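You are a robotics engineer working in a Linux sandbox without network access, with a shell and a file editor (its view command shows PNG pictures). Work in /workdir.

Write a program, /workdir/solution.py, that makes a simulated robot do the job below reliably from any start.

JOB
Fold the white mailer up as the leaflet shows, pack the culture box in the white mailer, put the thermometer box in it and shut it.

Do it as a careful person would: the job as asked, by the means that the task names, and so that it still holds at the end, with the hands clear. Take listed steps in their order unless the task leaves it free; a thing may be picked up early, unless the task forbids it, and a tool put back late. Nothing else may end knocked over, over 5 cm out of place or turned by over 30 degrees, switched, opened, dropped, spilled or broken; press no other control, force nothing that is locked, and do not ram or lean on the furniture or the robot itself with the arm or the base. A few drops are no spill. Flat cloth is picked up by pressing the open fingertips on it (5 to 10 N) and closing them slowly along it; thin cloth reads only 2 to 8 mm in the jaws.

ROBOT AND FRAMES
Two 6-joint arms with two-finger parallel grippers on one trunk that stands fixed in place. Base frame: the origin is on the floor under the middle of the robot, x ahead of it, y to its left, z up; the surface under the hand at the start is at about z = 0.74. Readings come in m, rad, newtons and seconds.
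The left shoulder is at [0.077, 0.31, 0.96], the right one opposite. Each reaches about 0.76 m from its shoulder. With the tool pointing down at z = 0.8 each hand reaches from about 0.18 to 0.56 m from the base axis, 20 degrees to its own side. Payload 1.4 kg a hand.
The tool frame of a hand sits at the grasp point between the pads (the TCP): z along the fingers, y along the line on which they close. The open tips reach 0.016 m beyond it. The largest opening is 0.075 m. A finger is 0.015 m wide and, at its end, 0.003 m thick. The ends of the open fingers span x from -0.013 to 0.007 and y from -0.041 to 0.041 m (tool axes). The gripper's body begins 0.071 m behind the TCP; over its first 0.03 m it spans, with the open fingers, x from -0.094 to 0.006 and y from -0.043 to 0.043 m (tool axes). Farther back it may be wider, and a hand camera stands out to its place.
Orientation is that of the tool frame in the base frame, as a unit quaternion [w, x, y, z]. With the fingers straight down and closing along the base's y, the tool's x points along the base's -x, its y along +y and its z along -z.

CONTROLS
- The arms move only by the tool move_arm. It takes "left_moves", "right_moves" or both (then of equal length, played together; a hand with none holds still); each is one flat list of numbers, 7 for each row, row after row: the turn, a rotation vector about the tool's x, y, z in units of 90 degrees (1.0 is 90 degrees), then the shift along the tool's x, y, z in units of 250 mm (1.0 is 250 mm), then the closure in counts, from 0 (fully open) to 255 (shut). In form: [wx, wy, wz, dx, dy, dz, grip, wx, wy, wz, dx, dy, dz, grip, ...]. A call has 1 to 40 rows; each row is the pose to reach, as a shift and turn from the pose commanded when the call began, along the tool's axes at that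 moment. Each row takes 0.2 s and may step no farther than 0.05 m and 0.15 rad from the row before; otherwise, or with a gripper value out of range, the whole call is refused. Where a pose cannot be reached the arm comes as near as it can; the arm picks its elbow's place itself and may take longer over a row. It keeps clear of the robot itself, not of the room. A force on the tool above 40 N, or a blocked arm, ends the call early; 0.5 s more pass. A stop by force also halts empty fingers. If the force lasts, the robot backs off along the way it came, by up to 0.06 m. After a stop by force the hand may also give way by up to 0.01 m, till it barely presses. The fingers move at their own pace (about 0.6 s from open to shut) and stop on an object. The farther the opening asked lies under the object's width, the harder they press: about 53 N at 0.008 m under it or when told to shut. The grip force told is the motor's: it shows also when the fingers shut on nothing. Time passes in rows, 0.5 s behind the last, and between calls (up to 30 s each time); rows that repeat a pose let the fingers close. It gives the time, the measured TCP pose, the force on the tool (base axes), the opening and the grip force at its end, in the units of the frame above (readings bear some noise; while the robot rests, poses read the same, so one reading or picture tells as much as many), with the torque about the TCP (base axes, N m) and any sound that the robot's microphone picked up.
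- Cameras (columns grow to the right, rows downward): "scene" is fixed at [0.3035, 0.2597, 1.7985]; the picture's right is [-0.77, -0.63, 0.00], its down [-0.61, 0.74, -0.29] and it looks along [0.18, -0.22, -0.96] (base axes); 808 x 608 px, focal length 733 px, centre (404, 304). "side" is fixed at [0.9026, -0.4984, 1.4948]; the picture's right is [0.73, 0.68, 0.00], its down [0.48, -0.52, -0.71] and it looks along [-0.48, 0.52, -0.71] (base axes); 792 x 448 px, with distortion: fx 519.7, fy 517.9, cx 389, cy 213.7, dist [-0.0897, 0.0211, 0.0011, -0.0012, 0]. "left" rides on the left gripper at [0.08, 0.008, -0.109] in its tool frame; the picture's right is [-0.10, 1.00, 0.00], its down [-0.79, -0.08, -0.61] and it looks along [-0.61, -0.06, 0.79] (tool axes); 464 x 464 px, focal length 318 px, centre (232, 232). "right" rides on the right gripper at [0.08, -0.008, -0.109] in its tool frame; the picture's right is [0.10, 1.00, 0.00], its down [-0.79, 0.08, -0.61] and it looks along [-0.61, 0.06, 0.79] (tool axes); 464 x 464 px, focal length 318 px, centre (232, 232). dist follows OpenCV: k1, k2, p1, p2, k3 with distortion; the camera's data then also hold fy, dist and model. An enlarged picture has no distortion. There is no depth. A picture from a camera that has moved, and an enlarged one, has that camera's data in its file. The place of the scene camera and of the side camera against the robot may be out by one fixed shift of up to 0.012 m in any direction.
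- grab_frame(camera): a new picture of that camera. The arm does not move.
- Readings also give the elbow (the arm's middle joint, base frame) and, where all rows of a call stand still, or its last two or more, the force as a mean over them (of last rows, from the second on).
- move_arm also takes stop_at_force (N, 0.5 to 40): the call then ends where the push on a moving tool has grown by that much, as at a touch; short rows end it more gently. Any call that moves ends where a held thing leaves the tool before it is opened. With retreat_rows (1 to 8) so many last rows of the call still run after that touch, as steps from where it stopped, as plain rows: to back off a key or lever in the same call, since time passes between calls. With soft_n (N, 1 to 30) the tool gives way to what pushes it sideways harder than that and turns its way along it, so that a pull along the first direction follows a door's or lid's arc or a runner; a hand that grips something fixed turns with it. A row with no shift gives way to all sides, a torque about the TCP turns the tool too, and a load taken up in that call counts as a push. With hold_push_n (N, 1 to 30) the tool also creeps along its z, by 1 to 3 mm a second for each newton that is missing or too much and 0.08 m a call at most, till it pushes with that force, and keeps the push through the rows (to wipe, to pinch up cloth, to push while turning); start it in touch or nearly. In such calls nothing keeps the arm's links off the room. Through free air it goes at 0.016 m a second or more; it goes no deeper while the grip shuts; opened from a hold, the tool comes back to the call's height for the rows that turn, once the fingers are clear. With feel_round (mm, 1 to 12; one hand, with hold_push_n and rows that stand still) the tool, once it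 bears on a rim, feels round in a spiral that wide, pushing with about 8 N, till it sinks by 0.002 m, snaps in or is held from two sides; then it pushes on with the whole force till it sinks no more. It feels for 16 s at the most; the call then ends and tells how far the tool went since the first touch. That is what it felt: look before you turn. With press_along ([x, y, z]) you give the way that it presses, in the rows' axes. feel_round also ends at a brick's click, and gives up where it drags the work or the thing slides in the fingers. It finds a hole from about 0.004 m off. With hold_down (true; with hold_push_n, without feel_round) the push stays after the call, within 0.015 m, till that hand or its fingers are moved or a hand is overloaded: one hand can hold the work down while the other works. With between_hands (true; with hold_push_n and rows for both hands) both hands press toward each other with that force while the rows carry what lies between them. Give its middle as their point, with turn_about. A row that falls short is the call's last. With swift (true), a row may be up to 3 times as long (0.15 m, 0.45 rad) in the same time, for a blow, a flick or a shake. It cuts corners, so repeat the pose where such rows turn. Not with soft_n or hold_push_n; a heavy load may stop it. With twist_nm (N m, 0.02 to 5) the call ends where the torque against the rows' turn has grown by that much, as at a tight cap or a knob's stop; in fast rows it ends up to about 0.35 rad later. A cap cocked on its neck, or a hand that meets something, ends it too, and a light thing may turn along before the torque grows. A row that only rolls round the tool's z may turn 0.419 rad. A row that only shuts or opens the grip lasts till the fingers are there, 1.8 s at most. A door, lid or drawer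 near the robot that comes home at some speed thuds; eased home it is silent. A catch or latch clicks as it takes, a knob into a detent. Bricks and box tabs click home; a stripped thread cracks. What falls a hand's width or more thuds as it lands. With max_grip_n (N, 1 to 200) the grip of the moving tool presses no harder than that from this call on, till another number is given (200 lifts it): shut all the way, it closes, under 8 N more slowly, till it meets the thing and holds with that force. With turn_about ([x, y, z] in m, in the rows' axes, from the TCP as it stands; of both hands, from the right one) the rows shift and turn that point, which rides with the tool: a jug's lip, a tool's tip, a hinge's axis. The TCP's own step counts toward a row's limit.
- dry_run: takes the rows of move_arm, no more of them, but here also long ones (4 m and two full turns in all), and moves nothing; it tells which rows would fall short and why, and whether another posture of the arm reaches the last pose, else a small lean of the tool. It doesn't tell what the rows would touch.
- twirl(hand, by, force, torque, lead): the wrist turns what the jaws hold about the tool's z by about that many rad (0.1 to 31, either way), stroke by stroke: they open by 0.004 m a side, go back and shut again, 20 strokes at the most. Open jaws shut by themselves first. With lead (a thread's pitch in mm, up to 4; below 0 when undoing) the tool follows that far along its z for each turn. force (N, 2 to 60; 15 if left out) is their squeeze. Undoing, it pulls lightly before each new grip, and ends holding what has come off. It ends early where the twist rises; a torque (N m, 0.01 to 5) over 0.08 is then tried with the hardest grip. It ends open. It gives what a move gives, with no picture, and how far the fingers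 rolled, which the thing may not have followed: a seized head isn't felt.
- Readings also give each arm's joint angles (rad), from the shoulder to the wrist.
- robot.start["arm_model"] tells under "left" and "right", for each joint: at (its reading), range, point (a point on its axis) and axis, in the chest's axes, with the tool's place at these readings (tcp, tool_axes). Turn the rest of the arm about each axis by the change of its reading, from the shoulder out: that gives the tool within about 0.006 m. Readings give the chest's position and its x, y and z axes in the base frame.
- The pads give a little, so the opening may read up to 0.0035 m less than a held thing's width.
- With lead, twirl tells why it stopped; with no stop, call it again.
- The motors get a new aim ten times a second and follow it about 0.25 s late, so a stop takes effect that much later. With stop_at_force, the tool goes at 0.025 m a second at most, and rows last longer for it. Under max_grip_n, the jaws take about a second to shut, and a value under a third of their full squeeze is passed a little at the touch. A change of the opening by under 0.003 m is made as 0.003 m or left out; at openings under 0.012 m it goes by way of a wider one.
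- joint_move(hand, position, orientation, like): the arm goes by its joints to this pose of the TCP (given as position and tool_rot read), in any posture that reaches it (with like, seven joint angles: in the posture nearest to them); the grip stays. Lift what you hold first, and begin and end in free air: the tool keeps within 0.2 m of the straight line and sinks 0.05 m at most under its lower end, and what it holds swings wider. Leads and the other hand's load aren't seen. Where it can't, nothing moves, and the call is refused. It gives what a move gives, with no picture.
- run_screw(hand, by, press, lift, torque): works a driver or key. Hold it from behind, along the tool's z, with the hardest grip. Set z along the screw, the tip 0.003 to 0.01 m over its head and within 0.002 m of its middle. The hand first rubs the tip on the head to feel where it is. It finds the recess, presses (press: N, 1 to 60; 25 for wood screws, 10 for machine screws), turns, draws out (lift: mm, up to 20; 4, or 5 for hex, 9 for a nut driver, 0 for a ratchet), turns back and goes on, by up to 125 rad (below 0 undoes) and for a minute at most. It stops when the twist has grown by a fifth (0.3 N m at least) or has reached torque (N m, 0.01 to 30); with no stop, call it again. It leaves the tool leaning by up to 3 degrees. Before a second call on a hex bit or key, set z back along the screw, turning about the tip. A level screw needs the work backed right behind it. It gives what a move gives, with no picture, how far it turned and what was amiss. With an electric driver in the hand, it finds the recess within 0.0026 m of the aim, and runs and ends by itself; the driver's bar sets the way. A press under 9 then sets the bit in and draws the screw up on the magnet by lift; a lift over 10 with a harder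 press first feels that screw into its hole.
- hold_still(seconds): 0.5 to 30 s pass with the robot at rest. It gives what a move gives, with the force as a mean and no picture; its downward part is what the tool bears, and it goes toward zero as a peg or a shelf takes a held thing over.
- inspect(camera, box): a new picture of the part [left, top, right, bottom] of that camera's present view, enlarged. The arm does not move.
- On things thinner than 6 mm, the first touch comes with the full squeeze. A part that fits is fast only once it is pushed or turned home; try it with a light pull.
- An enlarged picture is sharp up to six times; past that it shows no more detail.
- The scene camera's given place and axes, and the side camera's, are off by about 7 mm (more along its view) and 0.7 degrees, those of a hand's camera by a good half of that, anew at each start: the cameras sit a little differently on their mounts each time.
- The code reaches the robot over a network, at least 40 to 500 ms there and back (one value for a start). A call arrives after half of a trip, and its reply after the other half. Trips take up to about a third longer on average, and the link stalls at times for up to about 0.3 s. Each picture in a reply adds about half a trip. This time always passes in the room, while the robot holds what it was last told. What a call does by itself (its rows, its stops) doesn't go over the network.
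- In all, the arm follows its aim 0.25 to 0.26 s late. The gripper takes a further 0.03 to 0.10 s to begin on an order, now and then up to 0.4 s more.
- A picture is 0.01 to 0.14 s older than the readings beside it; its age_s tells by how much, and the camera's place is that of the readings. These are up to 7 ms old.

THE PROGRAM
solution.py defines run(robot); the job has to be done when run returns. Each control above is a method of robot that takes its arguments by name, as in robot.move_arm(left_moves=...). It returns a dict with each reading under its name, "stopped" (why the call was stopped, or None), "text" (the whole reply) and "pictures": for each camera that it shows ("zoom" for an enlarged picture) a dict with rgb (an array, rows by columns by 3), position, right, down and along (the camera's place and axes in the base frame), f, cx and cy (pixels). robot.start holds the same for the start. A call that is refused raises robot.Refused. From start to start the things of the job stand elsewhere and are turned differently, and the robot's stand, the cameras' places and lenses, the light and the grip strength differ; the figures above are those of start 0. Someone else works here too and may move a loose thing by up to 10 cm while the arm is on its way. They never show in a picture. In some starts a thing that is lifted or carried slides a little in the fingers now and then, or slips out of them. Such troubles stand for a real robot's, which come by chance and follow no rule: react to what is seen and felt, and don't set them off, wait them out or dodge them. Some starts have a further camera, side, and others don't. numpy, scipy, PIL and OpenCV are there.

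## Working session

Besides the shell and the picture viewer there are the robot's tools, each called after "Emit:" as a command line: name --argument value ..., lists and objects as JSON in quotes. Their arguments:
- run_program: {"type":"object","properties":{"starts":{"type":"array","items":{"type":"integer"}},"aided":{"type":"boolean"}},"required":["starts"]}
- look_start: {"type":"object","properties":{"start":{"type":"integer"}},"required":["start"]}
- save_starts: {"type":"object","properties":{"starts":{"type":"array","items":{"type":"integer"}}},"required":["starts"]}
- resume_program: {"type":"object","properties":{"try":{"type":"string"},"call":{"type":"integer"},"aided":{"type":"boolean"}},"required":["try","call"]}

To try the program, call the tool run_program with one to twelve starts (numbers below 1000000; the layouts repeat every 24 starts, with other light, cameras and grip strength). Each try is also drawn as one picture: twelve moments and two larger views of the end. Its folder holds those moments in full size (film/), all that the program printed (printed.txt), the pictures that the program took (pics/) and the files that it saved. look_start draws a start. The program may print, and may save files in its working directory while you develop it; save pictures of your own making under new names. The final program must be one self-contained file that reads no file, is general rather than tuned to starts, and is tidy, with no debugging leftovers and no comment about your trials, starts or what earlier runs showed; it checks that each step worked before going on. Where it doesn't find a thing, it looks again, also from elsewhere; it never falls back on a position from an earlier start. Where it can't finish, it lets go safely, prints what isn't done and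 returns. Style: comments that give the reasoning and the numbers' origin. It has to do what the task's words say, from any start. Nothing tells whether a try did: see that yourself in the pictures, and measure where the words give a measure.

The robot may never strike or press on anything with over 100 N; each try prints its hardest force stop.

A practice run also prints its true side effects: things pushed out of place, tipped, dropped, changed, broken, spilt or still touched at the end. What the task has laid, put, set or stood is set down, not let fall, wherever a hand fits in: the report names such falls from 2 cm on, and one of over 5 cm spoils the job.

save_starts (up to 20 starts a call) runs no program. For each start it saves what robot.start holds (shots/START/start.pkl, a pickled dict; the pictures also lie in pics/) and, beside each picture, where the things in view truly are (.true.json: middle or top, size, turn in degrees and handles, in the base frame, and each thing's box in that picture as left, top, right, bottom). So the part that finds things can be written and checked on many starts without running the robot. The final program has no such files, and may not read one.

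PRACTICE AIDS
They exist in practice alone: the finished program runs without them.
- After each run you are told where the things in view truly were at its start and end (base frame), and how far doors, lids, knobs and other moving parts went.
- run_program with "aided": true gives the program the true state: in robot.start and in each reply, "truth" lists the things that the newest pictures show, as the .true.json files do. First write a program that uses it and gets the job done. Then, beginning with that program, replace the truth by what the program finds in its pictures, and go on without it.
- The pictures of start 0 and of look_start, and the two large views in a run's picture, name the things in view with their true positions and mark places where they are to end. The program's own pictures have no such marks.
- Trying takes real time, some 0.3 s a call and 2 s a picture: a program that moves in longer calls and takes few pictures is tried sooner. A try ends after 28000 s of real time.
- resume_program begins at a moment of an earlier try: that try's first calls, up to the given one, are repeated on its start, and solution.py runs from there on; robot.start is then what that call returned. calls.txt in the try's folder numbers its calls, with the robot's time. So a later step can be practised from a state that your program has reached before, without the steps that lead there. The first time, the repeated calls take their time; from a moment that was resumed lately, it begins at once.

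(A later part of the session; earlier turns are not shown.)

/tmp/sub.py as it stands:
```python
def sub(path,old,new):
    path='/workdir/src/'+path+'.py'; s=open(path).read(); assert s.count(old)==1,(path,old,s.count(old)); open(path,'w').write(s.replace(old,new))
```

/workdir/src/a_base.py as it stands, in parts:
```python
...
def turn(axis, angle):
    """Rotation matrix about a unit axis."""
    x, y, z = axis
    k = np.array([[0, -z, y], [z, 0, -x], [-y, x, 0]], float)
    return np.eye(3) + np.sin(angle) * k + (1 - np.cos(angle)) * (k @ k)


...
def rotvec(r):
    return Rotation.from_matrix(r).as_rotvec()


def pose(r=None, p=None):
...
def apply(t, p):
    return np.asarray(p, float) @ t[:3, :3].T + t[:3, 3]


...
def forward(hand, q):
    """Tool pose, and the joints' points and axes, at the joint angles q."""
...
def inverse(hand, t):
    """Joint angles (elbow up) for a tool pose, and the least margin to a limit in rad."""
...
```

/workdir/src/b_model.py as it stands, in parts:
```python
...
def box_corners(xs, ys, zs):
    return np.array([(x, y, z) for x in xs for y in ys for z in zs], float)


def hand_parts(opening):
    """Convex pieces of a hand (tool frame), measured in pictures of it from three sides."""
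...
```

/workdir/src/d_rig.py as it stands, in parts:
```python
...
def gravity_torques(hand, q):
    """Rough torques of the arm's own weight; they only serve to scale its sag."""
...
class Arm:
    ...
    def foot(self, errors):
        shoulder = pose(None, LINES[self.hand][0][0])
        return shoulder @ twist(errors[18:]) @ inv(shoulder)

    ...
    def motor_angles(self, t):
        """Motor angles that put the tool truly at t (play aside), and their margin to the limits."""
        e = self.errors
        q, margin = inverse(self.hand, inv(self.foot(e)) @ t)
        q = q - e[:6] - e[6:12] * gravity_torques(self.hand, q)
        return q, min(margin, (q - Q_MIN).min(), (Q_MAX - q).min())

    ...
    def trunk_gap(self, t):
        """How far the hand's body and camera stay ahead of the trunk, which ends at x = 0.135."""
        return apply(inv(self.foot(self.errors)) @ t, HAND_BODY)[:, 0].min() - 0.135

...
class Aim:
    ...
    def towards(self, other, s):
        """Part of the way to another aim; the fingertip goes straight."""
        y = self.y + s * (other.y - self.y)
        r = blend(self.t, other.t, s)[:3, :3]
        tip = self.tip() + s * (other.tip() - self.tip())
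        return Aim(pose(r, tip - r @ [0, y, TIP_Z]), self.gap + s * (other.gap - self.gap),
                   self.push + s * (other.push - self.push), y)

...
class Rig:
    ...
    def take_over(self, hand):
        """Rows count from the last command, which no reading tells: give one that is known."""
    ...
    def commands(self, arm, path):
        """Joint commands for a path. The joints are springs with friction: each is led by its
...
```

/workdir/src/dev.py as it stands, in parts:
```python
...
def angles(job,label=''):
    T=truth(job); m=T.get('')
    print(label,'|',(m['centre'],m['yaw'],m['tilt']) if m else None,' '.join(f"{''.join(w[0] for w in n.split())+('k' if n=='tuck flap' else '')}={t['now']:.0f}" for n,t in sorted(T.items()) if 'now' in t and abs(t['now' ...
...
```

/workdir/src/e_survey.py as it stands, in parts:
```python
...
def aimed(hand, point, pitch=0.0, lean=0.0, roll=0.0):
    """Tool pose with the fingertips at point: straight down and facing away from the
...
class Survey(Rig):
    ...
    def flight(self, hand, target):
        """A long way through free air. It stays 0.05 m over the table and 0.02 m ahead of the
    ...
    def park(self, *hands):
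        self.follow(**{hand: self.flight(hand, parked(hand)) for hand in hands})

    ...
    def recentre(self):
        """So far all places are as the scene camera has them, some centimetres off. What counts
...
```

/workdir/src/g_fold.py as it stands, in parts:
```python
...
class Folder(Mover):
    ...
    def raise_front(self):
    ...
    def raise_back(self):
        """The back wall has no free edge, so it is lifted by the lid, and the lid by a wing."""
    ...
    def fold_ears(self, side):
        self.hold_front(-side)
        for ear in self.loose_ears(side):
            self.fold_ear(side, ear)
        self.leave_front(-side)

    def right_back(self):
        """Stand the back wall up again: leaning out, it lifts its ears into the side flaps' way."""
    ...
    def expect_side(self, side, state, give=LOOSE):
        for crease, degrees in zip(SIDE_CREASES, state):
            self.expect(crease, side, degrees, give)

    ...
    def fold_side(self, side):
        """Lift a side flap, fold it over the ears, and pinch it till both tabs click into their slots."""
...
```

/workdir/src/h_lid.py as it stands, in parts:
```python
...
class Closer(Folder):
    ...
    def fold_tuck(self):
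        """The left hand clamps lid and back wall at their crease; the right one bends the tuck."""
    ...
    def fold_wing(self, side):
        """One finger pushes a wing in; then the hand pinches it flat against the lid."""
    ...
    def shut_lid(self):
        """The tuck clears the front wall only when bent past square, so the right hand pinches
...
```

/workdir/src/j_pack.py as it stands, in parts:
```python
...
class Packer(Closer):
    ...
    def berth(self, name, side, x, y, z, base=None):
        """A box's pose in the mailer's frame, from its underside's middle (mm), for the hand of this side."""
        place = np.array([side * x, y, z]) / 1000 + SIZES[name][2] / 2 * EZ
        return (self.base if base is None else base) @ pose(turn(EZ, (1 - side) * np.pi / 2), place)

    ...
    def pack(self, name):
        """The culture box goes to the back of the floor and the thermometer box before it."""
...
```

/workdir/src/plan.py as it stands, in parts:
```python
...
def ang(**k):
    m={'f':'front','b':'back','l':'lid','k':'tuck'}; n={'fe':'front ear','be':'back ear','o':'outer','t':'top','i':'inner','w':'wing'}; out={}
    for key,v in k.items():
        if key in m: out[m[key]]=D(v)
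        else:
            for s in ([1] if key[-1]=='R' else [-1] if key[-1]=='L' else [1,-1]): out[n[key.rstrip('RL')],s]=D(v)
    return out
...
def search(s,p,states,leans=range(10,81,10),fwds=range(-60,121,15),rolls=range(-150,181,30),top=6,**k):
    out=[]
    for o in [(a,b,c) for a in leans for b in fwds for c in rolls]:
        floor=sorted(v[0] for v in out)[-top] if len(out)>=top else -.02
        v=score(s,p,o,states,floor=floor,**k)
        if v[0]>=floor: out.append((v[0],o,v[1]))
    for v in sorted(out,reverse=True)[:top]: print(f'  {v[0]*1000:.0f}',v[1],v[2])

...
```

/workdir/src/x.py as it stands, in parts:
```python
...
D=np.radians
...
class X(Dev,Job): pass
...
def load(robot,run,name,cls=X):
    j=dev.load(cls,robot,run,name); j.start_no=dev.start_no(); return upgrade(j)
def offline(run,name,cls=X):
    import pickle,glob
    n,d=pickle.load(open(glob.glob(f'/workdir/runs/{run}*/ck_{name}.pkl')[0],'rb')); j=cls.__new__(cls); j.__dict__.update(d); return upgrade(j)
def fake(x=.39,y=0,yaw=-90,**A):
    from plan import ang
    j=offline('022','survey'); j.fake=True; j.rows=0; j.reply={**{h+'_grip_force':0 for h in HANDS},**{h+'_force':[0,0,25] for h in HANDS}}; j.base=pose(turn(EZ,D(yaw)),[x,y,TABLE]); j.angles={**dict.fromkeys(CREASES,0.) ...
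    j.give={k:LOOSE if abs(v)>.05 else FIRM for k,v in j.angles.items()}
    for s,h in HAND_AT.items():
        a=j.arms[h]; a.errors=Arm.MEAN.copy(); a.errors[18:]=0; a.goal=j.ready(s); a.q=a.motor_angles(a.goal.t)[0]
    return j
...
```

View /workdir/v/a.png

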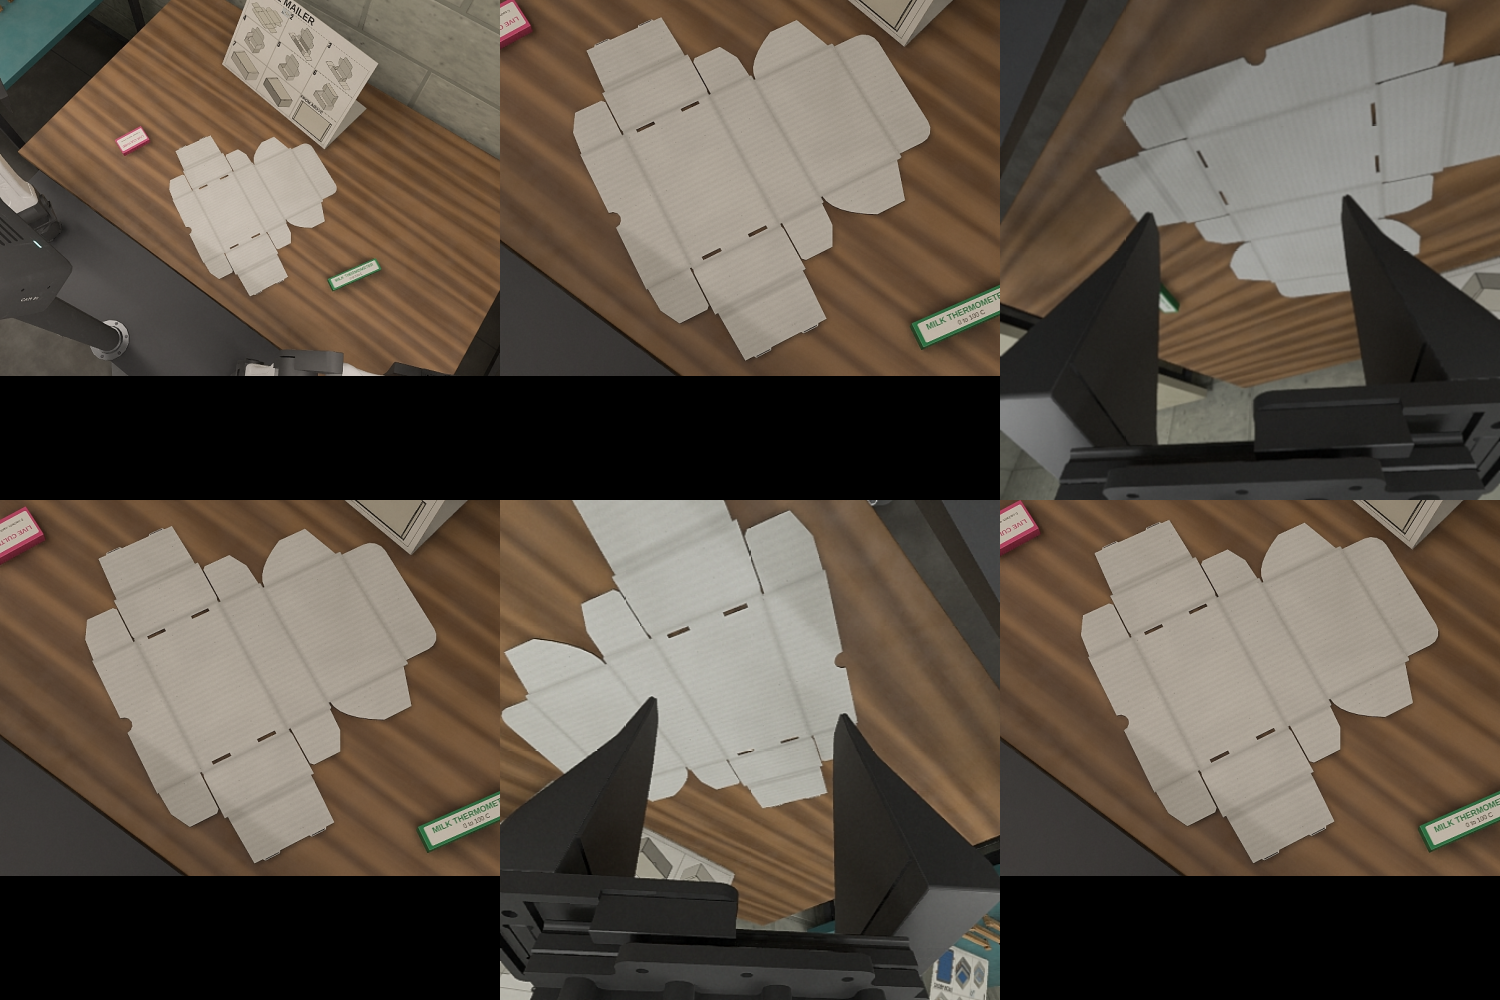

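```bash
cd /workdir; cat > /tmp/lag.py <<'E'
import sys; sys.path.insert(0,'/workdir/src')
from x import *
im=np.full((1000,1500,3),255,np.uint8)
for r,(s,h) in enumerate([(22,'left'),(22,'right'),(0,'left'),(0,'right')]):
    L=[l for l in pickle.load(open(f'runs/071_start{s}/lags.pkl','rb')) if l[0]==h]
    kind=np.array([l[1] for l in L]); q,hd,lag,dq=(np.array([l[k] for l in L]) for k in (2,3,4,5)); tau=np.array([gravity_torques(h,x) for x in q])
    for i in range(6):
        m=dq[:,i]*hd[:,i]>.008; y=1000*lag[m,i]; H=hd[m,i]; T=tau[m,i]
        out=[]
        for A in (np.c_[H,np.ones(len(H))],np.c_[H,np.ones(len(H)),H*np.abs(T),T],np.c_[H,np.ones(len(H)),H*np.abs(T),T,H*(kind[m]==0)]):
            c=np.linalg.lstsq(A,y,rcond=None)[0]; out.append(f'{c} rms {np.std(y-A@c):.1f}')
        print(s,h[0],i+1,m.sum(),*out,sep=' | ')
        xx=tau[:,i] if i not in(0,5) else q[:,i]; xx=(xx-xx.min())/(np.ptp(xx)+1e-9)
        cv2.rectangle(im,(250*i,250*r),(250*i+249,250*r+249),(0,0,0))
        for k in np.flatnonzero(m): cv2.drawMarker(im,(int(250*i+10+230*xx[k]),int(250*r+249-5000*lag[k,i]*hd[k,i])),[(0,0,255),(0,160,0),(255,0,0)][kind[k]],cv2.MARKER_TRIANGLE_UP if hd[k,i]>0 else cv2.MARKER_CROSS,10,2)
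cv2.imwrite('v/a.png',im)
E
python /tmp/lag.py
```

```text
22 | l | 1 | 26 | [ 8.4 -1.2] rms 2.5 | [ 8.4 -1.2  0.   0. ] rms 2.5 | [ 9.6 -1.1  0.   0.  -2.1] rms 2.3
22 | l | 2 | 41 | [23.6 -1.7] rms 4.4 | [10.3  0.5  1.8 -0.4] rms 2.7 | [10.8 -0.9  1.9 -0.3 -2.3] rms 2.6
22 | l | 3 | 42 | [17.2 -3.6] rms 4.4 | [ 10.1 -24.5   1.5   4.2] rms 4.2 | [  7.6 -29.9   2.2   5.3  -2.1] rms 4.1
22 | l | 4 | 41 | [19.7 -1.5] rms 3.8 | [16.6 -1.2  6.9  0.4] rms 3.4 | [16.9 -0.9  6.8 -0.  -0.5] rms 3.4
22 | l | 5 | 20 | [17.8  0.3] rms 2.8 | [18.8  0.3 -8.6  1. ] rms 2.7 | [18.5  0.3 -7.9  2.   0.4] rms 2.7
22 | l | 6 | 27 | [13.5 -0.4] rms 2.4 | [13.5 -0.4 -0.  -0. ] rms 2.4 | [13.7 -0.4 -0.   0.  -0.5] rms 2.4
22 | r | 1 | 23 | [ 6.5 -0.6] rms 2.7 | [ 6.5 -0.6  0.   0. ] rms 2.7 | [ 7.3 -0.4  0.   0.  -1.3] rms 2.6
22 | r | 2 | 39 | [25.1 -4. ] rms 4.9 | [12.3 -3.3  1.8 -0.2] rms 2.4 | [12.  -2.8  1.8 -0.2  0.6] rms 2.4
22 | r | 3 | 42 | [17.4 -1.4] rms 3.4 | [ 1.7 15.1  3.1 -3.3] rms 3.1 | [ 5.3 11.7  2.3 -2.6  1.9] rms 3.0
22 | r | 4 | 42 | [21.8 -1.4] rms 4.0 | [18.2 -0.9  9.   0.7] rms 3.1 | [17.9 -1.   8.7  0.4  1.1] rms 3.0
22 | r | 5 | 21 | [15.5 -0.1] rms 2.6 | [ 15.6  -0.9 -12.8 -18.3] rms 2.2 | [ 14.9  -0.9 -17.  -19.2   1.5] rms 2.1
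22 | r | 6 | 24 | [12.5 -0. ] rms 2.7 | [12.5 -0.   0.   0. ] rms 2.7 | [12.1 -0.   0.   0.   0.7] rms 2.7
0 | l | 1 | 25 | [ 7.  -0.6] rms 1.8 | [ 7.  -0.6  0.   0. ] rms 1.8 | [ 7.9 -0.5  0.   0.  -1.5] rms 1.6
0 | l | 2 | 42 | [25.  -1.6] rms 5.0 | [ 9.4  0.2  2.1 -0.4] rms 3.0 | [10.1 -1.4  2.2 -0.3 -2.7] rms 2.8
0 | l | 3 | 42 | [20.1 -3.7] rms 5.2 | [  2.  -19.    3.7   3.1] rms 5.0 | [  2.6 -17.9   3.5   2.9   0.5] rms 5.0
0 | l | 4 | 41 | [25.2 -2.5] rms 4.4 | [22.8 -0.1  4.6 -4.7] rms 4.0 | [22.3 -0.7  4.9 -3.8  1.2] rms 4.0
0 | l | 5 | 20 | [17.3 -1.3] rms 3.0 | [18.  -1.3 -6.2 -1.7] rms 2.9 | [16.7 -1.1 -2.3  2.1  1.5] rms 2.9
0 | l | 6 | 27 | [12.6 -1. ] rms 2.3 | [12.6 -1.  -0.   0. ] rms 2.3 | [11.4 -0.8 -0.  -0.   2.3] rms 1.9
0 | r | 1 | 24 | [6.8 0.5] rms 2.0 | [6.8 0.5 0.  0. ] rms 2.0 | [ 6.9  0.6  0.   0.  -0.3] rms 2.0
0 | r | 2 | 41 | [23.5 -3.8] rms 5.8 | [ 9.1 -1.3  2.  -0.5] rms 3.4 | [ 8.4 -0.2  2.1 -0.6  1.4] rms 3.4
0 | r | 3 | 42 | [17.5 -0.5] rms 5.5 | [ 9.2  7.5  1.7 -1.6] rms 5.5 | [10.9  5.9  1.2 -1.2  0.9] rms 5.4
0 | r | 4 | 41 | [24.4 -1.5] rms 4.7 | [21.7 -1.8  6.9  1.9] rms 4.3 | [21.8 -1.7  7.   2.  -0.4] rms 4.3
0 | r | 5 | 21 | [16.6  1. ] rms 2.7 | [ 16.1  -0.2 -11.5 -25.9] rms 2.1 | [ 15.8  -0.2 -12.4 -25.2   0.7] rms 2.0
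0 | r | 6 | 26 | [12.6  0.6] rms 2.6 | [12.6  0.6 -0.  -0. ] rms 2.6 | [12.7  0.7  0.   0.  -0.2] rms 2.6
```

View /workdir/v/a.png

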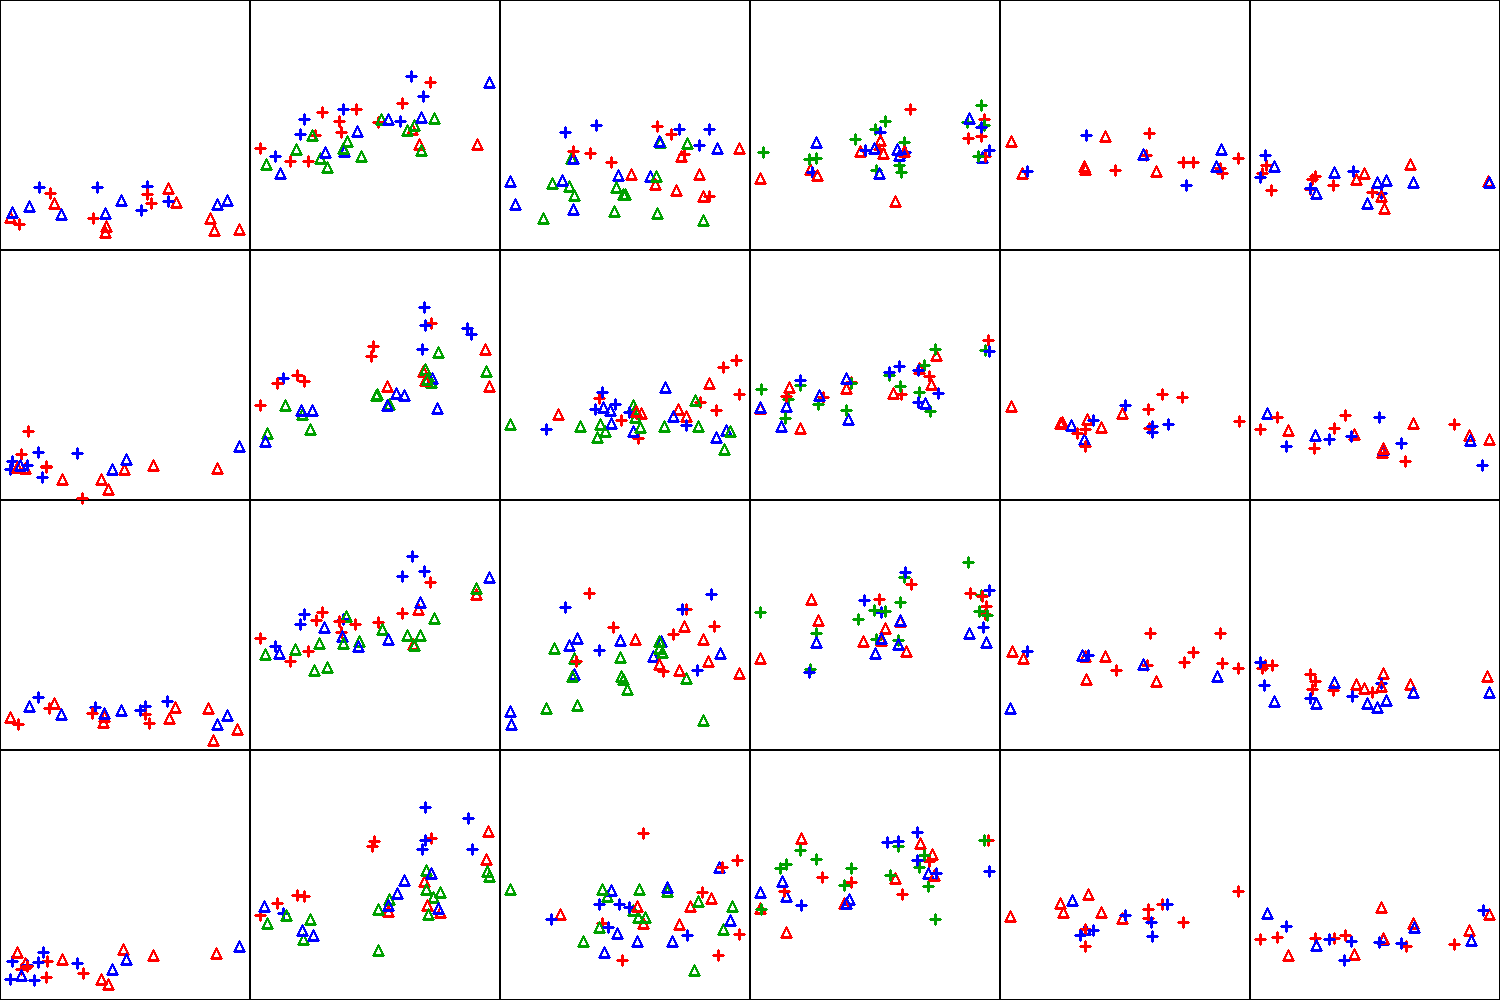

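```bash
cd /workdir; cat > /tmp/e1.py <<'E'
import sys; sys.path.insert(0,'/tmp')
from sub import sub
sub('d_rig','''    # How far a command has to lead each joint before friction lets it move (rad), as read in free air.
    FRICTION = np.array([0.0065, 0.027, 0.019, 0.024, 0.016, 0.012])
''','''    # How far a command has to lead each joint before friction lets it move (rad, and rad more for
    # each N m of its load), and how far it hangs under its command; all as read in free air.
    FRICTION = np.array([0.007, 0.01, 0.008, 0.02, 0.016, 0.0125])
    LOAD_FRICTION = np.array([0, 0.002, 0.002, 0.007, 0, 0])
    DROOP = np.array([0, 0.003, 0.002, 0.0015, 0, 0])
''')
sub('d_rig','''        self.friction = self.FRICTION.copy()
        self.droop = np.zeros(6)
''','''        self.friction, self.droop = self.FRICTION.copy(), self.DROOP.copy()
''')
sub('d_rig','''    def trunk_gap(self, t):
        """How far the hand's body and camera stay ahead of the trunk, which ends at x = 0.135."""
        return apply(inv(self.foot(self.errors)) @ t, HAND_BODY)[:, 0].min() - 0.135

    def ease(self, t):
        """The margin to the joints' limits or, if that is less, to the trunk; 0.01 m counts as 0.1 rad."""
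        return min(self.motor_angles(t)[1], 10 * self.trunk_gap(t) - 0.1)
''','''    def trunk_gap(self, t, q=None):
        """How far the open hand stays ahead of the trunk, which ends at x = 0.135. By its own readings
        (at the motor angles q) the robot also keeps it 0.02 m off the beam under the shoulders."""
        read = apply(forward(self.hand, self.motor_angles(t)[0] if q is None else q)[0], HAND_BODY)
        true = apply(inv(self.foot(self.errors)) @ t, HAND_BODY)
        return min(true[:, 0].min() - 0.135, np.maximum(read[:, 0] - 0.155, read[:, 2] - 0.9).min())

    def ease(self, t):
        """The margin to the joints' limits or, if that is less, to the trunk; 0.01 m counts as 0.1 rad."""
        q, margin = self.motor_angles(t)
        return min(margin, 10 * self.trunk_gap(t, q) - 0.05)

    def load_friction(self, q):
        return self.LOAD_FRICTION * np.abs(gravity_torques(self.hand, q))
''')
sub('d_rig','lead = arm.heading * (arm.friction - arm.errors[12:18]) - arm.droop','lead = arm.heading * (arm.friction + arm.load_friction(q) - arm.errors[12:18]) - arm.droop')
sub('d_rig','''inverse(hand, arm.command)[0] - arm.q))''','''inverse(hand, arm.command)[0] - arm.q - arm.heading * arm.load_friction(arm.q)))''')
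sub('d_rig','''            arm.friction[i], arm.droop[i] = np.linalg.lstsq(rows, np.r_[lags[:, i], arm.FRICTION[i], 0], rcond=None)[0]''','''            arm.friction[i], arm.droop[i] = np.linalg.pinv(rows) @ np.r_[lags[:, i], arm.FRICTION[i], arm.DROOP[i]]''')
sub('b_model','HAND_BODY = np.concatenate(hand_parts(0)[8:])','HAND_BODY = np.concatenate(hand_parts(OPEN))')
sub('x',"    for a in j.arms.values(): a.__dict__={**Arm(a.hand).__dict__,**a.__dict__}\n","    for a in j.arms.values():\n        a.__dict__={**Arm(a.hand).__dict__,**a.__dict__}\n        if a.friction[1]>.018: a.friction=a.friction-[0,.017,.01,.003,0,0]; a.lags=[]\n")
sub('clear',"'plate':box_corners((-.2,.135),(-.45,.45),(.81,.905))","'plate':box_corners((-.2,.135),(-.45,.45),(.77,.905))")
E
python /tmp/e1.py; grep -n HAND_BODY src/*.py
cat > /tmp/k6.py <<'E'
import sys; sys.path.insert(0,'/workdir/src'); sys.path.insert(0,'/workdir')
from plan import *
import collections
class F(X):
    def follow(j,rest=1,**paths):
        f=sys._getframe(1); names=[]; ln=None
        while f and f.f_code.co_name!='<module>':
            if f.f_code.co_name not in('follow','go','arrive','travel','sweep','<lambda>'): names.append(f.f_code.co_name); ln=ln or f.f_lineno
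            f=f.f_back
        for h,p in paths.items():
            a=j.arms[h]; key='.'.join(names[::-1][1:3])+str(ln)+' '+h[0]
            for aim,c in zip(p,j.commands(a,p)):
                pts=apply(forward(h,c[:6])[0],np.concatenate(hand_parts(aim.gap))); g=np.maximum(pts[:,0]-.155,pts[:,2]-.875).min()
                T[key][col]=min(T[key].get(col,(9,9)),(g,a.trunk_gap(aim.t)))
            a.goal=p[-1].towards(p[-1],0); a.q=a.motor_angles(a.goal.t)[0]; a.opening=max(a.goal.gap,abs(a.goal.y)/.522)
    def flush(j,l=''): pass
T=collections.defaultdict(dict)
def chain(j):
    j.raise_front(); j.raise_back(); j.angles.update(ang(fe=-40,be=-15)); j.fold_ears(1); j.fold_ears(-1); j.right_back()
    for s in (1,-1): j.fold_side(s); j.expect_side(s,LATCHED,FIRM)
    j.boxes={CULTURE:pose(turn(EZ,D(151)),[.42,.42,.749]),THERMOMETER:pose(turn(EZ,D(180)),[.4,-.4,.749])}
    try:
        j.pack(CULTURE); j.boxes[CULTURE]=j.berth(CULTURE,-1,30,29,3); j.pack(THERMOMETER)
    except Trouble as t: print(col,t)
    j.fold_tuck(); j.fold_wing(1); j.fold_wing(-1); j.shut_lid()
cols=[None,'065','061','022','058_start36','058_start60']
for col in cols:
    j=fake(.355); j.__class__=F
    if col:
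        try: o=offline(col,'survey')
        except Exception as e: print(col,e); continue
        o.recentre()
        for h in HANDS: j.arms[h].errors=o.arms[h].errors
    chain(j)
print(' '*34,*[str(c).rjust(11) for c in cols])
for k,v in T.items():
    if min(min(m) for m in v.values())<.03: print(k.ljust(34),*[(f'{v[c][0]*1000:.0f}/{v[c][1]*1000:.0f}' if c in v else '').rjust(11) for c in cols])
E
python /tmp/k6.py
```

```text
src/b_model.py:133:HAND_BODY = np.concatenate(hand_parts(OPEN))
src/d_rig.py:78:        read = apply(forward(self.hand, self.motor_angles(t)[0] if q is None else q)[0], HAND_BODY)
src/d_rig.py:79:        true = apply(inv(self.foot(self.errors)) @ t, HAND_BODY)
src/j_pack.py:79:                x, y, _ = apply(inv(self.base) @ t @ grip, HAND_BODY).T
                                          None         065         061         022 058_start36 058_start60
raise_front.crack197 r                   40/42       31/25       32/34       44/45       44/45       43/44
raise_front.crack198 r                   38/41       21/23       29/32       42/45       43/45       42/44
raise_front.crack199 r                   25/41        9/23       15/32       27/44       27/45       26/44
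raise_front.crack203 r                   34/44       18/26       25/35       39/48       39/48       36/47
raise_front.crack204 r                    4/44       -8/26       -4/35       11/48       11/48        8/47
raise_front.crack207 r                    9/44       -2/26        2/35       16/49       16/49       14/47
raise_front.crack208 r                   32/60       21/45       24/50       37/60       37/61       36/60
raise_front.crack211 r                   44/42       36/26       35/34       45/45       46/45       45/44
raise_front53 r                          18/12        9/-1        10/3       16/14       16/14       17/13
raise_front54 r                            4/6      -6/-12       -4/-3       10/12        9/12       10/12
raise_front55 r                            4/6      -6/-12       -4/-3       10/12        9/12       10/12
fold_ears.fold_ear110 r                  11/-3      13/-19       9/-12       13/-0        14/0       12/-1
fold_ears.fold_ear111 r                   7/-6      -1/-12       0/-13        8/-3        9/-2        7/-4
fold_ears.fold_ear112 r                   11/1       1/-10        3/-9        12/3        13/4        11/2
fold_ears.fold_ear110 l                  11/-4        22/3       11/-4       8/-11       8/-11       8/-10
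fold_ears.fold_ear111 l                   8/-7        15/3        5/-7       0/-10      -1/-10        2/-9
fold_ears.fold_ear112 l                  11/-0       21/10        9/-2        2/-8        1/-8        3/-7
fold_side.crack197 r                     32/32       30/20       31/23       35/35       35/35       34/33
fold_side.crack198 r                     29/32       17/19       20/23       31/34       31/35       29/32
fold_side.crack199 r                     10/32       -3/19        1/23       14/34       14/35       12/32
fold_side.crack203 r                     14/32        1/19        5/23       18/34       18/35       16/32
fold_side.crack204 r                    -18/32      -31/19      -25/23      -10/34      -10/35      -12/32
fold_side.crack207 r                    -18/32      -31/19      -25/23      -10/34      -10/35      -12/32
fold_side.crack208 r                    -14/32      -25/19      -21/23       -6/34       -6/35       -7/33
fold_side.crack211 r                      9/31       -2/18        3/23       16/35       16/36       15/34
fold_side.crack213 r                     43/41       34/28       37/29       46/44       47/44       45/43
fold_side168 r                           38/41       24/27       29/32       45/47       46/48       42/45
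fold_side169 r                           37/41       22/26       28/31       43/47       44/48       41/44
fold_side175 r                           12/21        3/10        5/14       16/27       17/27       15/26
fold_side184 r                           13/17         1/4         6/9       18/21       18/21       17/20
fold_side188 r                           20/15         7/2        12/7       24/19       24/19       23/18
fold_side191 r                           17/15         4/2         9/7       21/19       21/19       20/18
fold_side194 r                          -13/15       -24/2       -18/7       -6/19       -5/19       -7/18
fold_side195 r                            7/15        -5/2         0/7       13/19       13/19       12/18
fold_side197 r                           20/15         7/2        12/7       24/19       24/19       23/18
fold_side198 r                           19/15        12/2        12/7       24/19       24/19       23/18
fold_side201 r                           29/25       19/14       22/21       33/26       34/26       33/26
fold_side.crack197 l                     32/31       38/37       32/31       29/27       29/27       30/29
fold_side.crack198 l                     29/31       34/36       27/30       25/27       24/26       26/28
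fold_side.crack199 l                      9/31       18/36       10/30        4/27        4/26        5/28
fold_side.crack203 l                     13/31       22/36       14/30        8/27        7/26        8/28
fold_side.crack204 l                    -18/31       -3/36      -13/30      -25/27      -25/26      -24/28
fold_side.crack207 l                    -18/31       -3/36      -13/30      -25/27      -25/26      -24/28
fold_side.crack208 l                    -14/31        1/36       -9/30      -20/27      -21/26      -19/27
fold_side.crack211 l                      9/31       21/37       12/31        3/25        3/25        4/26
fold_side175 l                           12/21       18/28       12/22        7/17        7/17        8/17
fold_side184 l                           13/16       19/21       13/15        9/12        9/11        9/12
fold_side188 l                           19/14       24/19       19/13        15/9        15/9       15/10
fold_side191 l                           16/14       22/19       16/13        12/9        12/9       12/10
fold_side194 l                          -13/14       -3/19      -10/13       -18/9       -18/9       -17/9
fold_side195 l                            6/14       14/19        8/13         2/9         1/9         2/9
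fold_side197 l                           19/14       24/19       19/13        14/9        14/9       14/10
fold_side198 l                           18/14       24/20       18/14       14/10        14/9       14/10
fold_side201 l                           28/25       35/22       28/24       25/24       24/23       25/24
pack.carry169 r                          40/44       27/31       28/32       41/44       42/46       38/42
shut_lid84 r                             60/35       50/21       56/32       68/47       68/48       68/46
shut_lid93 r                             32/60       26/46       28/56       38/65       38/65       38/65
```

```bash
cd /workdir; sed -e 's/^                T\[key\]\[col\]=.*/                T[key][col]=min(T[key].get(col,(9,)),(g,h,c.tolist(),int(np.maximum(pts[:,0]-.155,pts[:,2]-.875).argmin())))/' -e '/^cols=/,$d' /tmp/k6.py > /tmp/k7.py; cat >> /tmp/k7.py <<'E'
col=None; j=fake(.355); j.__class__=F; chain(j)
owner=np.concatenate([[i]*len(p) for i,p in enumerate(hand_parts(0))])
P=[(k,*v[None][:3],clear.PN[owner[v[None][3]]]) for k,v in T.items() if v[None][0]<.022 and k[-1]=='r']
pickle.dump(P,open('/tmp/crit.pkl','wb')); print(len(P))
E
python /tmp/k7.py; cat > solution.py <<'E'
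import sys; sys.path.insert(0,'/workdir/src')
from x import *
def run(robot):
    j=X(robot)
    for h in HANDS: j.take_over(h)
    j.park(*HANDS); j.follow(2,right=j.flight('right',Aim(aimed('right',[.35,-.15,.9]),OPEN)))
    for k,g,h,c,part in pickle.load(open('/tmp/crit.pkl','rb')):
        t=forward(h,np.array(c))[0]; rows=[]; dx=np.r_[.06,np.arange(.04,-.05,-.003)]
        for x in dx:
            d=inv(j.arms[h].command)@pose(None,x*EX)@t; rows+=[*(rotvec(d[:3,:3])/(np.pi/2)),*(d[:3,3]/.25),round(255*np.clip(1-c[6]/OPEN,0,1))]
        r=robot.dry_run(right_moves=[float(v) for v in rows]); m=re.search(r'row (\d+)[^\n]{0,60}',r['text'])
        print(k,part,round(g*1000),'first refused at',m and round(dx[int(m.group(1))-1]*1000),m and m.group(0)[-45:])
E
```

```text
22
```

Emit:
resume_program --try "071_start0" --call 3

```text
start 0: the program crashed; ended at 6 s after 0 calls; force stops 0; side effects: none; picture: runs/072_start0/film.png
truly, at the start (base frame, m): white mailer middle [0.52, -0.041, 0.741], turned 46.0 degrees; culture box middle [0.578, 0.298, 0.749], turned -119.0 degrees; white mailer inside top [0.517, -0.038, 0.743], turned 46.0 degrees; thermometer box middle [0.333, -0.321, 0.749], turned -74.0 degrees; white mailer left inner wall middle [0.378, -0.188, 0.741], turned to 0.0 degrees (shut 90.0, open 0.0); white mailer left wall top middle [0.402, -0.163, 0.741], turned to 0.0 degrees (shut 90.0, open 0.0); white mailer left outer wall middle [0.426, -0.138, 0.741], turned to 0.0 degrees (shut 90.0, open 0.0); white mailer left back ear middle [0.365, -0.069, 0.741], turned to 0.0 degrees (shut 90.0, open 0.0); white mailer left front ear middle [0.498, -0.196, 0.741], turned to -0.0 degrees (shut 90.0, open 0.0);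 white mailer left lid wing middle [0.306, 0.004, 0.741], turned to 0.0 degrees (shut 90.0, open 0.0); white mailer back wall middle [0.453, 0.024, 0.741], turned to -0.0 degrees (shut 90.0, open 0.0); white mailer front wall middle [0.587, -0.105, 0.741], turned to 0.0 degrees (shut 90.0, open 0.0); white mailer lid middle [0.387, 0.087, 0.741], turned to -0.0 degrees (shut 90.0, open 0.0); white mailer tuck flap middle [0.324, 0.148, 0.741], turned to -0.0 degrees (shut 90.0, open 0.0); white mailer right back ear middle [0.542, 0.115, 0.741], turned to 0.0 degrees (shut 90.0, open 0.0); white mailer right outer wall middle [0.613, 0.057, 0.741], turned to 0.0 degrees (shut 90.0, open 0.0)
truly, at the end (base frame, m): white mailer middle [0.52, -0.041, 0.741], turned 46.0 degrees; culture box middle [0.578, 0.298, 0.749], turned -119.0 degrees; white mailer inside top [0.517, -0.038, 0.743], turned 46.0 degrees; thermometer box middle [0.333, -0.321, 0.749], turned -74.0 degrees
truly, parts that move: white mailer left inner wall turns from 90 (shut) to 0 (open) degrees: 0 at the start, 0 to 0 on the way, 0 at the end; white mailer left wall top turns from 90 (shut) to 0 (open) degrees: 0 at the start, 0 to 0 on the way, 0 at the end; white mailer left outer wall turns from 90 (shut) to 0 (open) degrees: 0 at the start, 0 to 0 on the way, 0 at the end; white mailer left back ear turns from 90 (shut) to 0 (open) degrees: 0 at the start, 0 to 0 on the way, 0 at the end; white mailer left front ear turns from 90 (shut) to 0 (open) degrees: -0 at the start, -0 to -0 on the way, -0 at the end; white mailer left lid wing turns from 90 (shut) to 0 (open) degrees: 0 at the start, 0 to 0 on the way, 0 at the end; white mailer back wall turns from 90 (shut) to 0 (open) degrees: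 -0 at the start, -0 to -0 on the way, -0 at the end; white mailer front wall turns from 90 (shut) to 0 (open) degrees: 0 at the start, 0 to 0 on the way, 0 at the end
Traceback (most recent call last):
  File "solution.py", line 4, in run
    j=X(robot)
  File "/workdir/src/l_job.py", line 9, in __init__
    super().__init__(robot)
    ~~~~~~~~~~~~~~~~^^^^^^^
  File "/workdir/src/k_push.py", line 8, in __init__
    super().__init__(robot)
    ~~~~~~~~~~~~~~~~^^^^^^^
  File "/workdir/src/j_pack.py", line 28, in __init__
    super().__init__(robot)
    ~~~~~~~~~~~~~~~~^^^^^^^
  File "/workdir/src/f_moves.py", line 31, in __init__
    super().__init__(robot)
    ~~~~~~~~~~~~~~~~^^^^^^^
  File "/workdir/src/e_survey.py", line 30, in __init__
    super().__init__(robot)
    ~~~~~~~~~~~~~~~~^^^^^^^
  File "/workdir/src/d_rig.py", line 184, in __init__
    arm.mount = inv(self.read_pose(hand)) @ Picture(robot.start["pictures"][hand]).told
                                                    ~~~~~~~~~~~~~~~~~~~~~~~^^^^^^
KeyError: 'left'
```

```bash
cd /workdir; sed -i "s/j=X(robot)/j=load(robot,'061','survey'); j.note(robot.start)/" solution.py
```

```text
(no output)
```

Emit:
resume_program --try "071_start0" --call 3

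```text
start 0: the program ran to its end; ended at 15 s after 26 calls; force stops 0; side effects: none; picture: runs/073_start0/film.png
truly, at the start (base frame, m): white mailer middle [0.52, -0.041, 0.741], turned 46.0 degrees; culture box middle [0.578, 0.298, 0.749], turned -119.0 degrees; white mailer inside top [0.517, -0.038, 0.743], turned 46.0 degrees; thermometer box middle [0.333, -0.321, 0.749], turned -74.0 degrees; white mailer left inner wall middle [0.378, -0.188, 0.741], turned to 0.0 degrees (shut 90.0, open 0.0); white mailer left wall top middle [0.402, -0.163, 0.741], turned to 0.0 degrees (shut 90.0, open 0.0); white mailer left outer wall middle [0.426, -0.138, 0.741], turned to 0.0 degrees (shut 90.0, open 0.0); white mailer left back ear middle [0.365, -0.069, 0.741], turned to 0.0 degrees (shut 90.0, open 0.0); white mailer left front ear middle [0.498, -0.196, 0.741], turned to -0.0 degrees (shut 90.0, open 0.0); white mailer left lid wing middle [0.306, 0.004, 0.741], turned to 0.0 degrees (shut 90.0, open 0.0); white mailer back wall middle [0.453, 0.024, 0.741], turned to -0.0 degrees (shut 90.0, open 0.0); white mailer front wall middle [0.587, -0.105, 0.741], turned to 0.0 degrees (shut 90.0, open 0.0); white mailer lid middle [0.387, 0.087, 0.741], turned to -0.0 degrees (shut 90.0, open 0.0); white mailer tuck flap middle [0.324, 0.148, 0.741], turned to -0.0 degrees (shut 90.0, open 0.0); white mailer right back ear middle [0.542, 0.115, 0.741], turned to 0.0 degrees (shut 90.0, open 0.0); white mailer right outer wall middle [0.613, 0.057, 0.741], turned to 0.0 degrees (shut 90.0, open 0.0)
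truly, at the end (base frame, m): white mailer middle [0.52, -0.041, 0.741], turned 46.0 degrees; culture box middle [0.578, 0.298, 0.749], turned -119.0 degrees; white mailer inside top [0.517, -0.038, 0.743], turned 46.0 degrees; thermometer box middle [0.333, -0.321, 0.749], turned -74.0 degrees; white mailer left inner wall middle [0.378, -0.188, 0.741], turned to 0.0 degrees (shut 90.0, open 0.0); white mailer left wall top middle [0.402, -0.163, 0.741], turned to 0.0 degrees (shut 90.0, open 0.0); white mailer left outer wall middle [0.426, -0.138, 0.741], turned to 0.0 degrees (shut 90.0, open 0.0); white mailer left back ear middle [0.365, -0.069, 0.741], turned to 0.0 degrees (shut 90.0, open 0.0); white mailer left front ear middle [0.498, -0.196, 0.741], turned to -0.0 degrees (shut 90.0, open 0.0); white mailer left lid wing middle [0.306, 0.004, 0.741], turned to 0.0 degrees (shut 90.0, open 0.0); white mailer back wall middle [0.453, 0.024, 0.741], turned to -0.0 degrees (shut 90.0, open 0.0); white mailer front wall middle [0.587, -0.105, 0.741], turned to 0.0 degrees (shut 90.0, open 0.0); white mailer lid middle [0.387, 0.087, 0.741], turned to -0.0 degrees (shut 90.0, open 0.0); white mailer tuck flap middle [0.324, 0.148, 0.741], turned to -0.0 degrees (shut 90.0, open 0.0); white mailer right back ear middle [0.542, 0.115, 0.741], turned to 0.0 degrees (shut 90.0, open 0.0); white mailer right outer wall middle [0.613, 0.057, 0.741], turned to 0.0 degrees (shut 90.0, open 0.0)
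truly, parts that move: white mailer left inner wall turns from 90 (shut) to 0 (open) degrees: 0 at the start, 0 to 0 on the way, 0 at the end; white mailer left wall top turns from 90 (shut) to 0 (open) degrees: 0 at the start, 0 to 0 on the way, 0 at the end; white mailer left outer wall turns from 90 (shut) to 0 (open) degrees: 0 at the start, 0 to 0 on the way, 0 at the end; white mailer left back ear turns from 90 (shut) to 0 (open) degrees: 0 at the start, 0 to 0 on the way, 0 at the end; white mailer left front ear turns from 90 (shut) to 0 (open) degrees: -0 at the start, -0 to -0 on the way, -0 at the end; white mailer left lid wing turns from 90 (shut) to 0 (open) degrees: 0 at the start, 0 to 0 on the way, 0 at the end; white mailer back wall turns from 90 (shut) to 0 (open) degrees: -0 at the start, -0 to -0 on the way, -0 at the end; white mailer front wall turns from 90 (shut) to 0 (open) degrees: 0 at the start, 0 to 0 on the way, 0 at the end
raise_front.crack204 r f+2 4 first refused at 7 7, 18, 19, 20, 21, 22, 23, 24, 25, 26, 27, 28
raise_front.crack207 r f+2 9 first refused at 7 7, 18, 19, 20, 21, 22, 23, 24, 25, 26, 27, 28
raise_front53 r rail 18 first refused at -20 6, 27, 28, 29, 30, 31 (row 22: the arm would 
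raise_front54 r rail 4 first refused at -5 1, 22, 23, 24, 25, 26, 27, 28, 29, 30, 31 (ro
raise_front55 r rail 4 first refused at -5 1, 22, 23, 24, 25, 26, 27, 28, 29, 30, 31 (ro
fold_ears.fold_ear110 r rail 11 first refused at -8 2, 23, 24, 25, 26, 27, 28, 29, 30, 31 (row 18
fold_ears.fold_ear111 r rail 7 first refused at -2 0, 21, 22, 23, 24, 25, 26, 27, 28, 29, 30, 31
fold_ears.fold_ear112 r rail 11 first refused at -5 1, 22, 23, 24, 25, 26, 27, 28, 29, 30, 31 (ro
fold_side.crack199 r cam 10 first refused at -17 5, 26, 27, 28, 29, 30, 31 (row 21: the arm wo
fold_side.crack203 r cam 14 first refused at -20 6, 27, 28, 29, 30, 31 (row 22: the arm would 
fold_side.crack204 r cam -18 first refused at 13 5, 16, 17, 18, 19, 20, 21, 22, 23, 24, 25, 26
fold_side.crack207 r cam -18 first refused at 13 5, 16, 17, 18, 19, 20, 21, 22, 23, 24, 25, 26
fold_side.crack208 r cam -14 first refused at 10 6, 17, 18, 19, 20, 21, 22, 23, 24, 25, 26, 27
fold_side.crack211 r cam 9 first refused at -17 5, 26, 27, 28, 29, 30, 31 (row 21: the arm wo
fold_side175 r cam 12 first refused at -29 9, 30, 31 (row 25: the arm would meet the rob
fold_side184 r cam 13 first refused at -23 7, 28, 29, 30, 31 (row 23: the arm would meet
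fold_side188 r cam 20 first refused at -29 9, 30, 31 (row 25: the arm would meet the rob
fold_side191 r cam 17 first refused at -26 8, 29, 30, 31 (row 24: the arm would meet the
fold_side194 r cam -13 first refused at 7 7, 18, 19, 20, 21, 22, 23, 24, 25, 26, 27, 28
fold_side195 r cam 7 first refused at -14 4, 25, 26, 27, 28, 29, 30, 31 (row 20: the ar
fold_side197 r cam 20 first refused at -29 9, 30, 31 (row 25: the arm would meet the rob
fold_side198 r cam 19 first refused at None None
```

```bash
cd /workdir
python /tmp/k5.py; grep -h "moved" runs/058_start36/printed.txt runs/058_start60/printed.txt | cut -c1-150 | head -50
```

```text
                              330,0,0  345,0,0  360,0,0  375,0,0  390,0,0  405,0,0  420,0,0 375,30,0 375,-30,0  375,0,6 375,0,-6
raise_front.crack r                                                 0.184    0.114    0.034                      0.134         
raise_back.crack r                                                           0.15e    0.03e    0.17e                           
raise_back r                                                                 0.14e   -0.01e             0.185    0.05e         
fold_tuck l                                                                                    0.026                      0.016
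fold_tuck.leave l                                                                              0.026                      0.016
fold_wing r                                                                                             0.086    0.086         
fold_wing l                                                                                    0.116                      0.084
shut_lid r                                                                   0.144    0.054                      0.164         
raise_front30 | 0.99 moved -0,1,0.1 front=14
raise_front49 | 0.96 moved 1,2,0.8 front=87 feR=-39 feL=-40
raise_back52 | 0.96 moved -0,-0,0.0 front=87 feR=-40 feL=-40
raise_back56 | 0.97 moved -0,-1,-0.1 front=87 feR=-40 wR=18 feL=-40
raise_back80 | 0.95 moved 2,3,0.7 front=87 back=83 feR=-39 beR=-14 wR=19 feL=-40 beL=-14
fold_ears104 | 0.84 moved -1,6,0.3 front=88 back=79 lid=10 tuck=-6 feR=75 beR=-16 wR=6(19!) feL=-39 beL=-15 wL=-14(0!)
fold_ears104 | 0.78 moved -1,-5,0.5 front=88 back=70 lid=18 feR=75 beR=-14 wR=9(19!) feL=84 beL=94 wL=-16(0!)
run10 | 0.86 moved -1,-6,0.3 front=88 back=83 lid=4 feR=75 beR=-12 wR=4(19!) feL=84 beL=94 wL=-12(2!)
fold_side128 | 0.92 moved 3,-0,0.2 front=88 back=81 lid=6 iR=12 feR=90 beR=-11 wR=20 feL=84 beL=94
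fold_side171 | 0.68 moved 0,5,0.1 front=88 back=70 lid=23 oR=99(50!) tR=77(41!) iR=99(66!) feR=89 beR=-14 wR=15(19!) feL=83 beL=94 wL=9(1!)
fold_side128 | 0.70 moved -4,3,-1.1 front=88 back=70 lid=24 tuck=-3 oR=101(50!) tR=79(41!) iR=99(66!) feR=89 beR=-14 wR=6(19!) tL=-4 iL=13(10!) feL=84
raise_front30 | 1.00 moved 0,3,0.3 front=17
raise_front49 | 0.97 moved 1,1,0.2 front=89 feR=-40 feL=-40
raise_back52 | 0.97 moved -0,-0,0.0 front=89 feR=-40 feL=-40
raise_back56 | 0.97 moved -0,-1,-0.3 front=88 feR=-40 wR=17 feL=-40
raise_back80 | 0.95 moved -1,2,1.0 front=88 back=84 feR=-40 beR=-15 wR=19 feL=-40 beL=-15
fold_ears104 | 0.90 moved -1,7,-0.1 front=89 back=77 tuck=22 feR=76 beR=-15 wR=19 feL=-39 beL=-15
fold_ears104 | 0.96 moved -1,-3,0.0 front=90 back=71 feR=76 beR=-15 wR=19 feL=86 beL=94
run10 | 0.94 moved -2,-5,-0.1 front=89 back=85 feR=75 beR=-15 wR=19 feL=86 beL=94
fold_side128 | 0.95 moved 3,-0,0.2 front=89 back=84 iR=12 feR=87 beR=-15 wR=19 feL=86 beL=94
fold_side171 | 0.69 moved -0,8,-0.6 front=89 back=70 lid=26 oR=50 tR=75(46!) iR=106(66!) feR=87 beR=-13 wR=24(19!) feL=86 beL=94
fold_side128 | 0.69 moved -2,3,-1.1 front=89 back=70 lid=26 oR=50 tR=70(45!) iR=113(66!) feR=89 beR=-13 wR=24(19!) iL=14 feL=86 beL=94 wL=-5(1!)
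```

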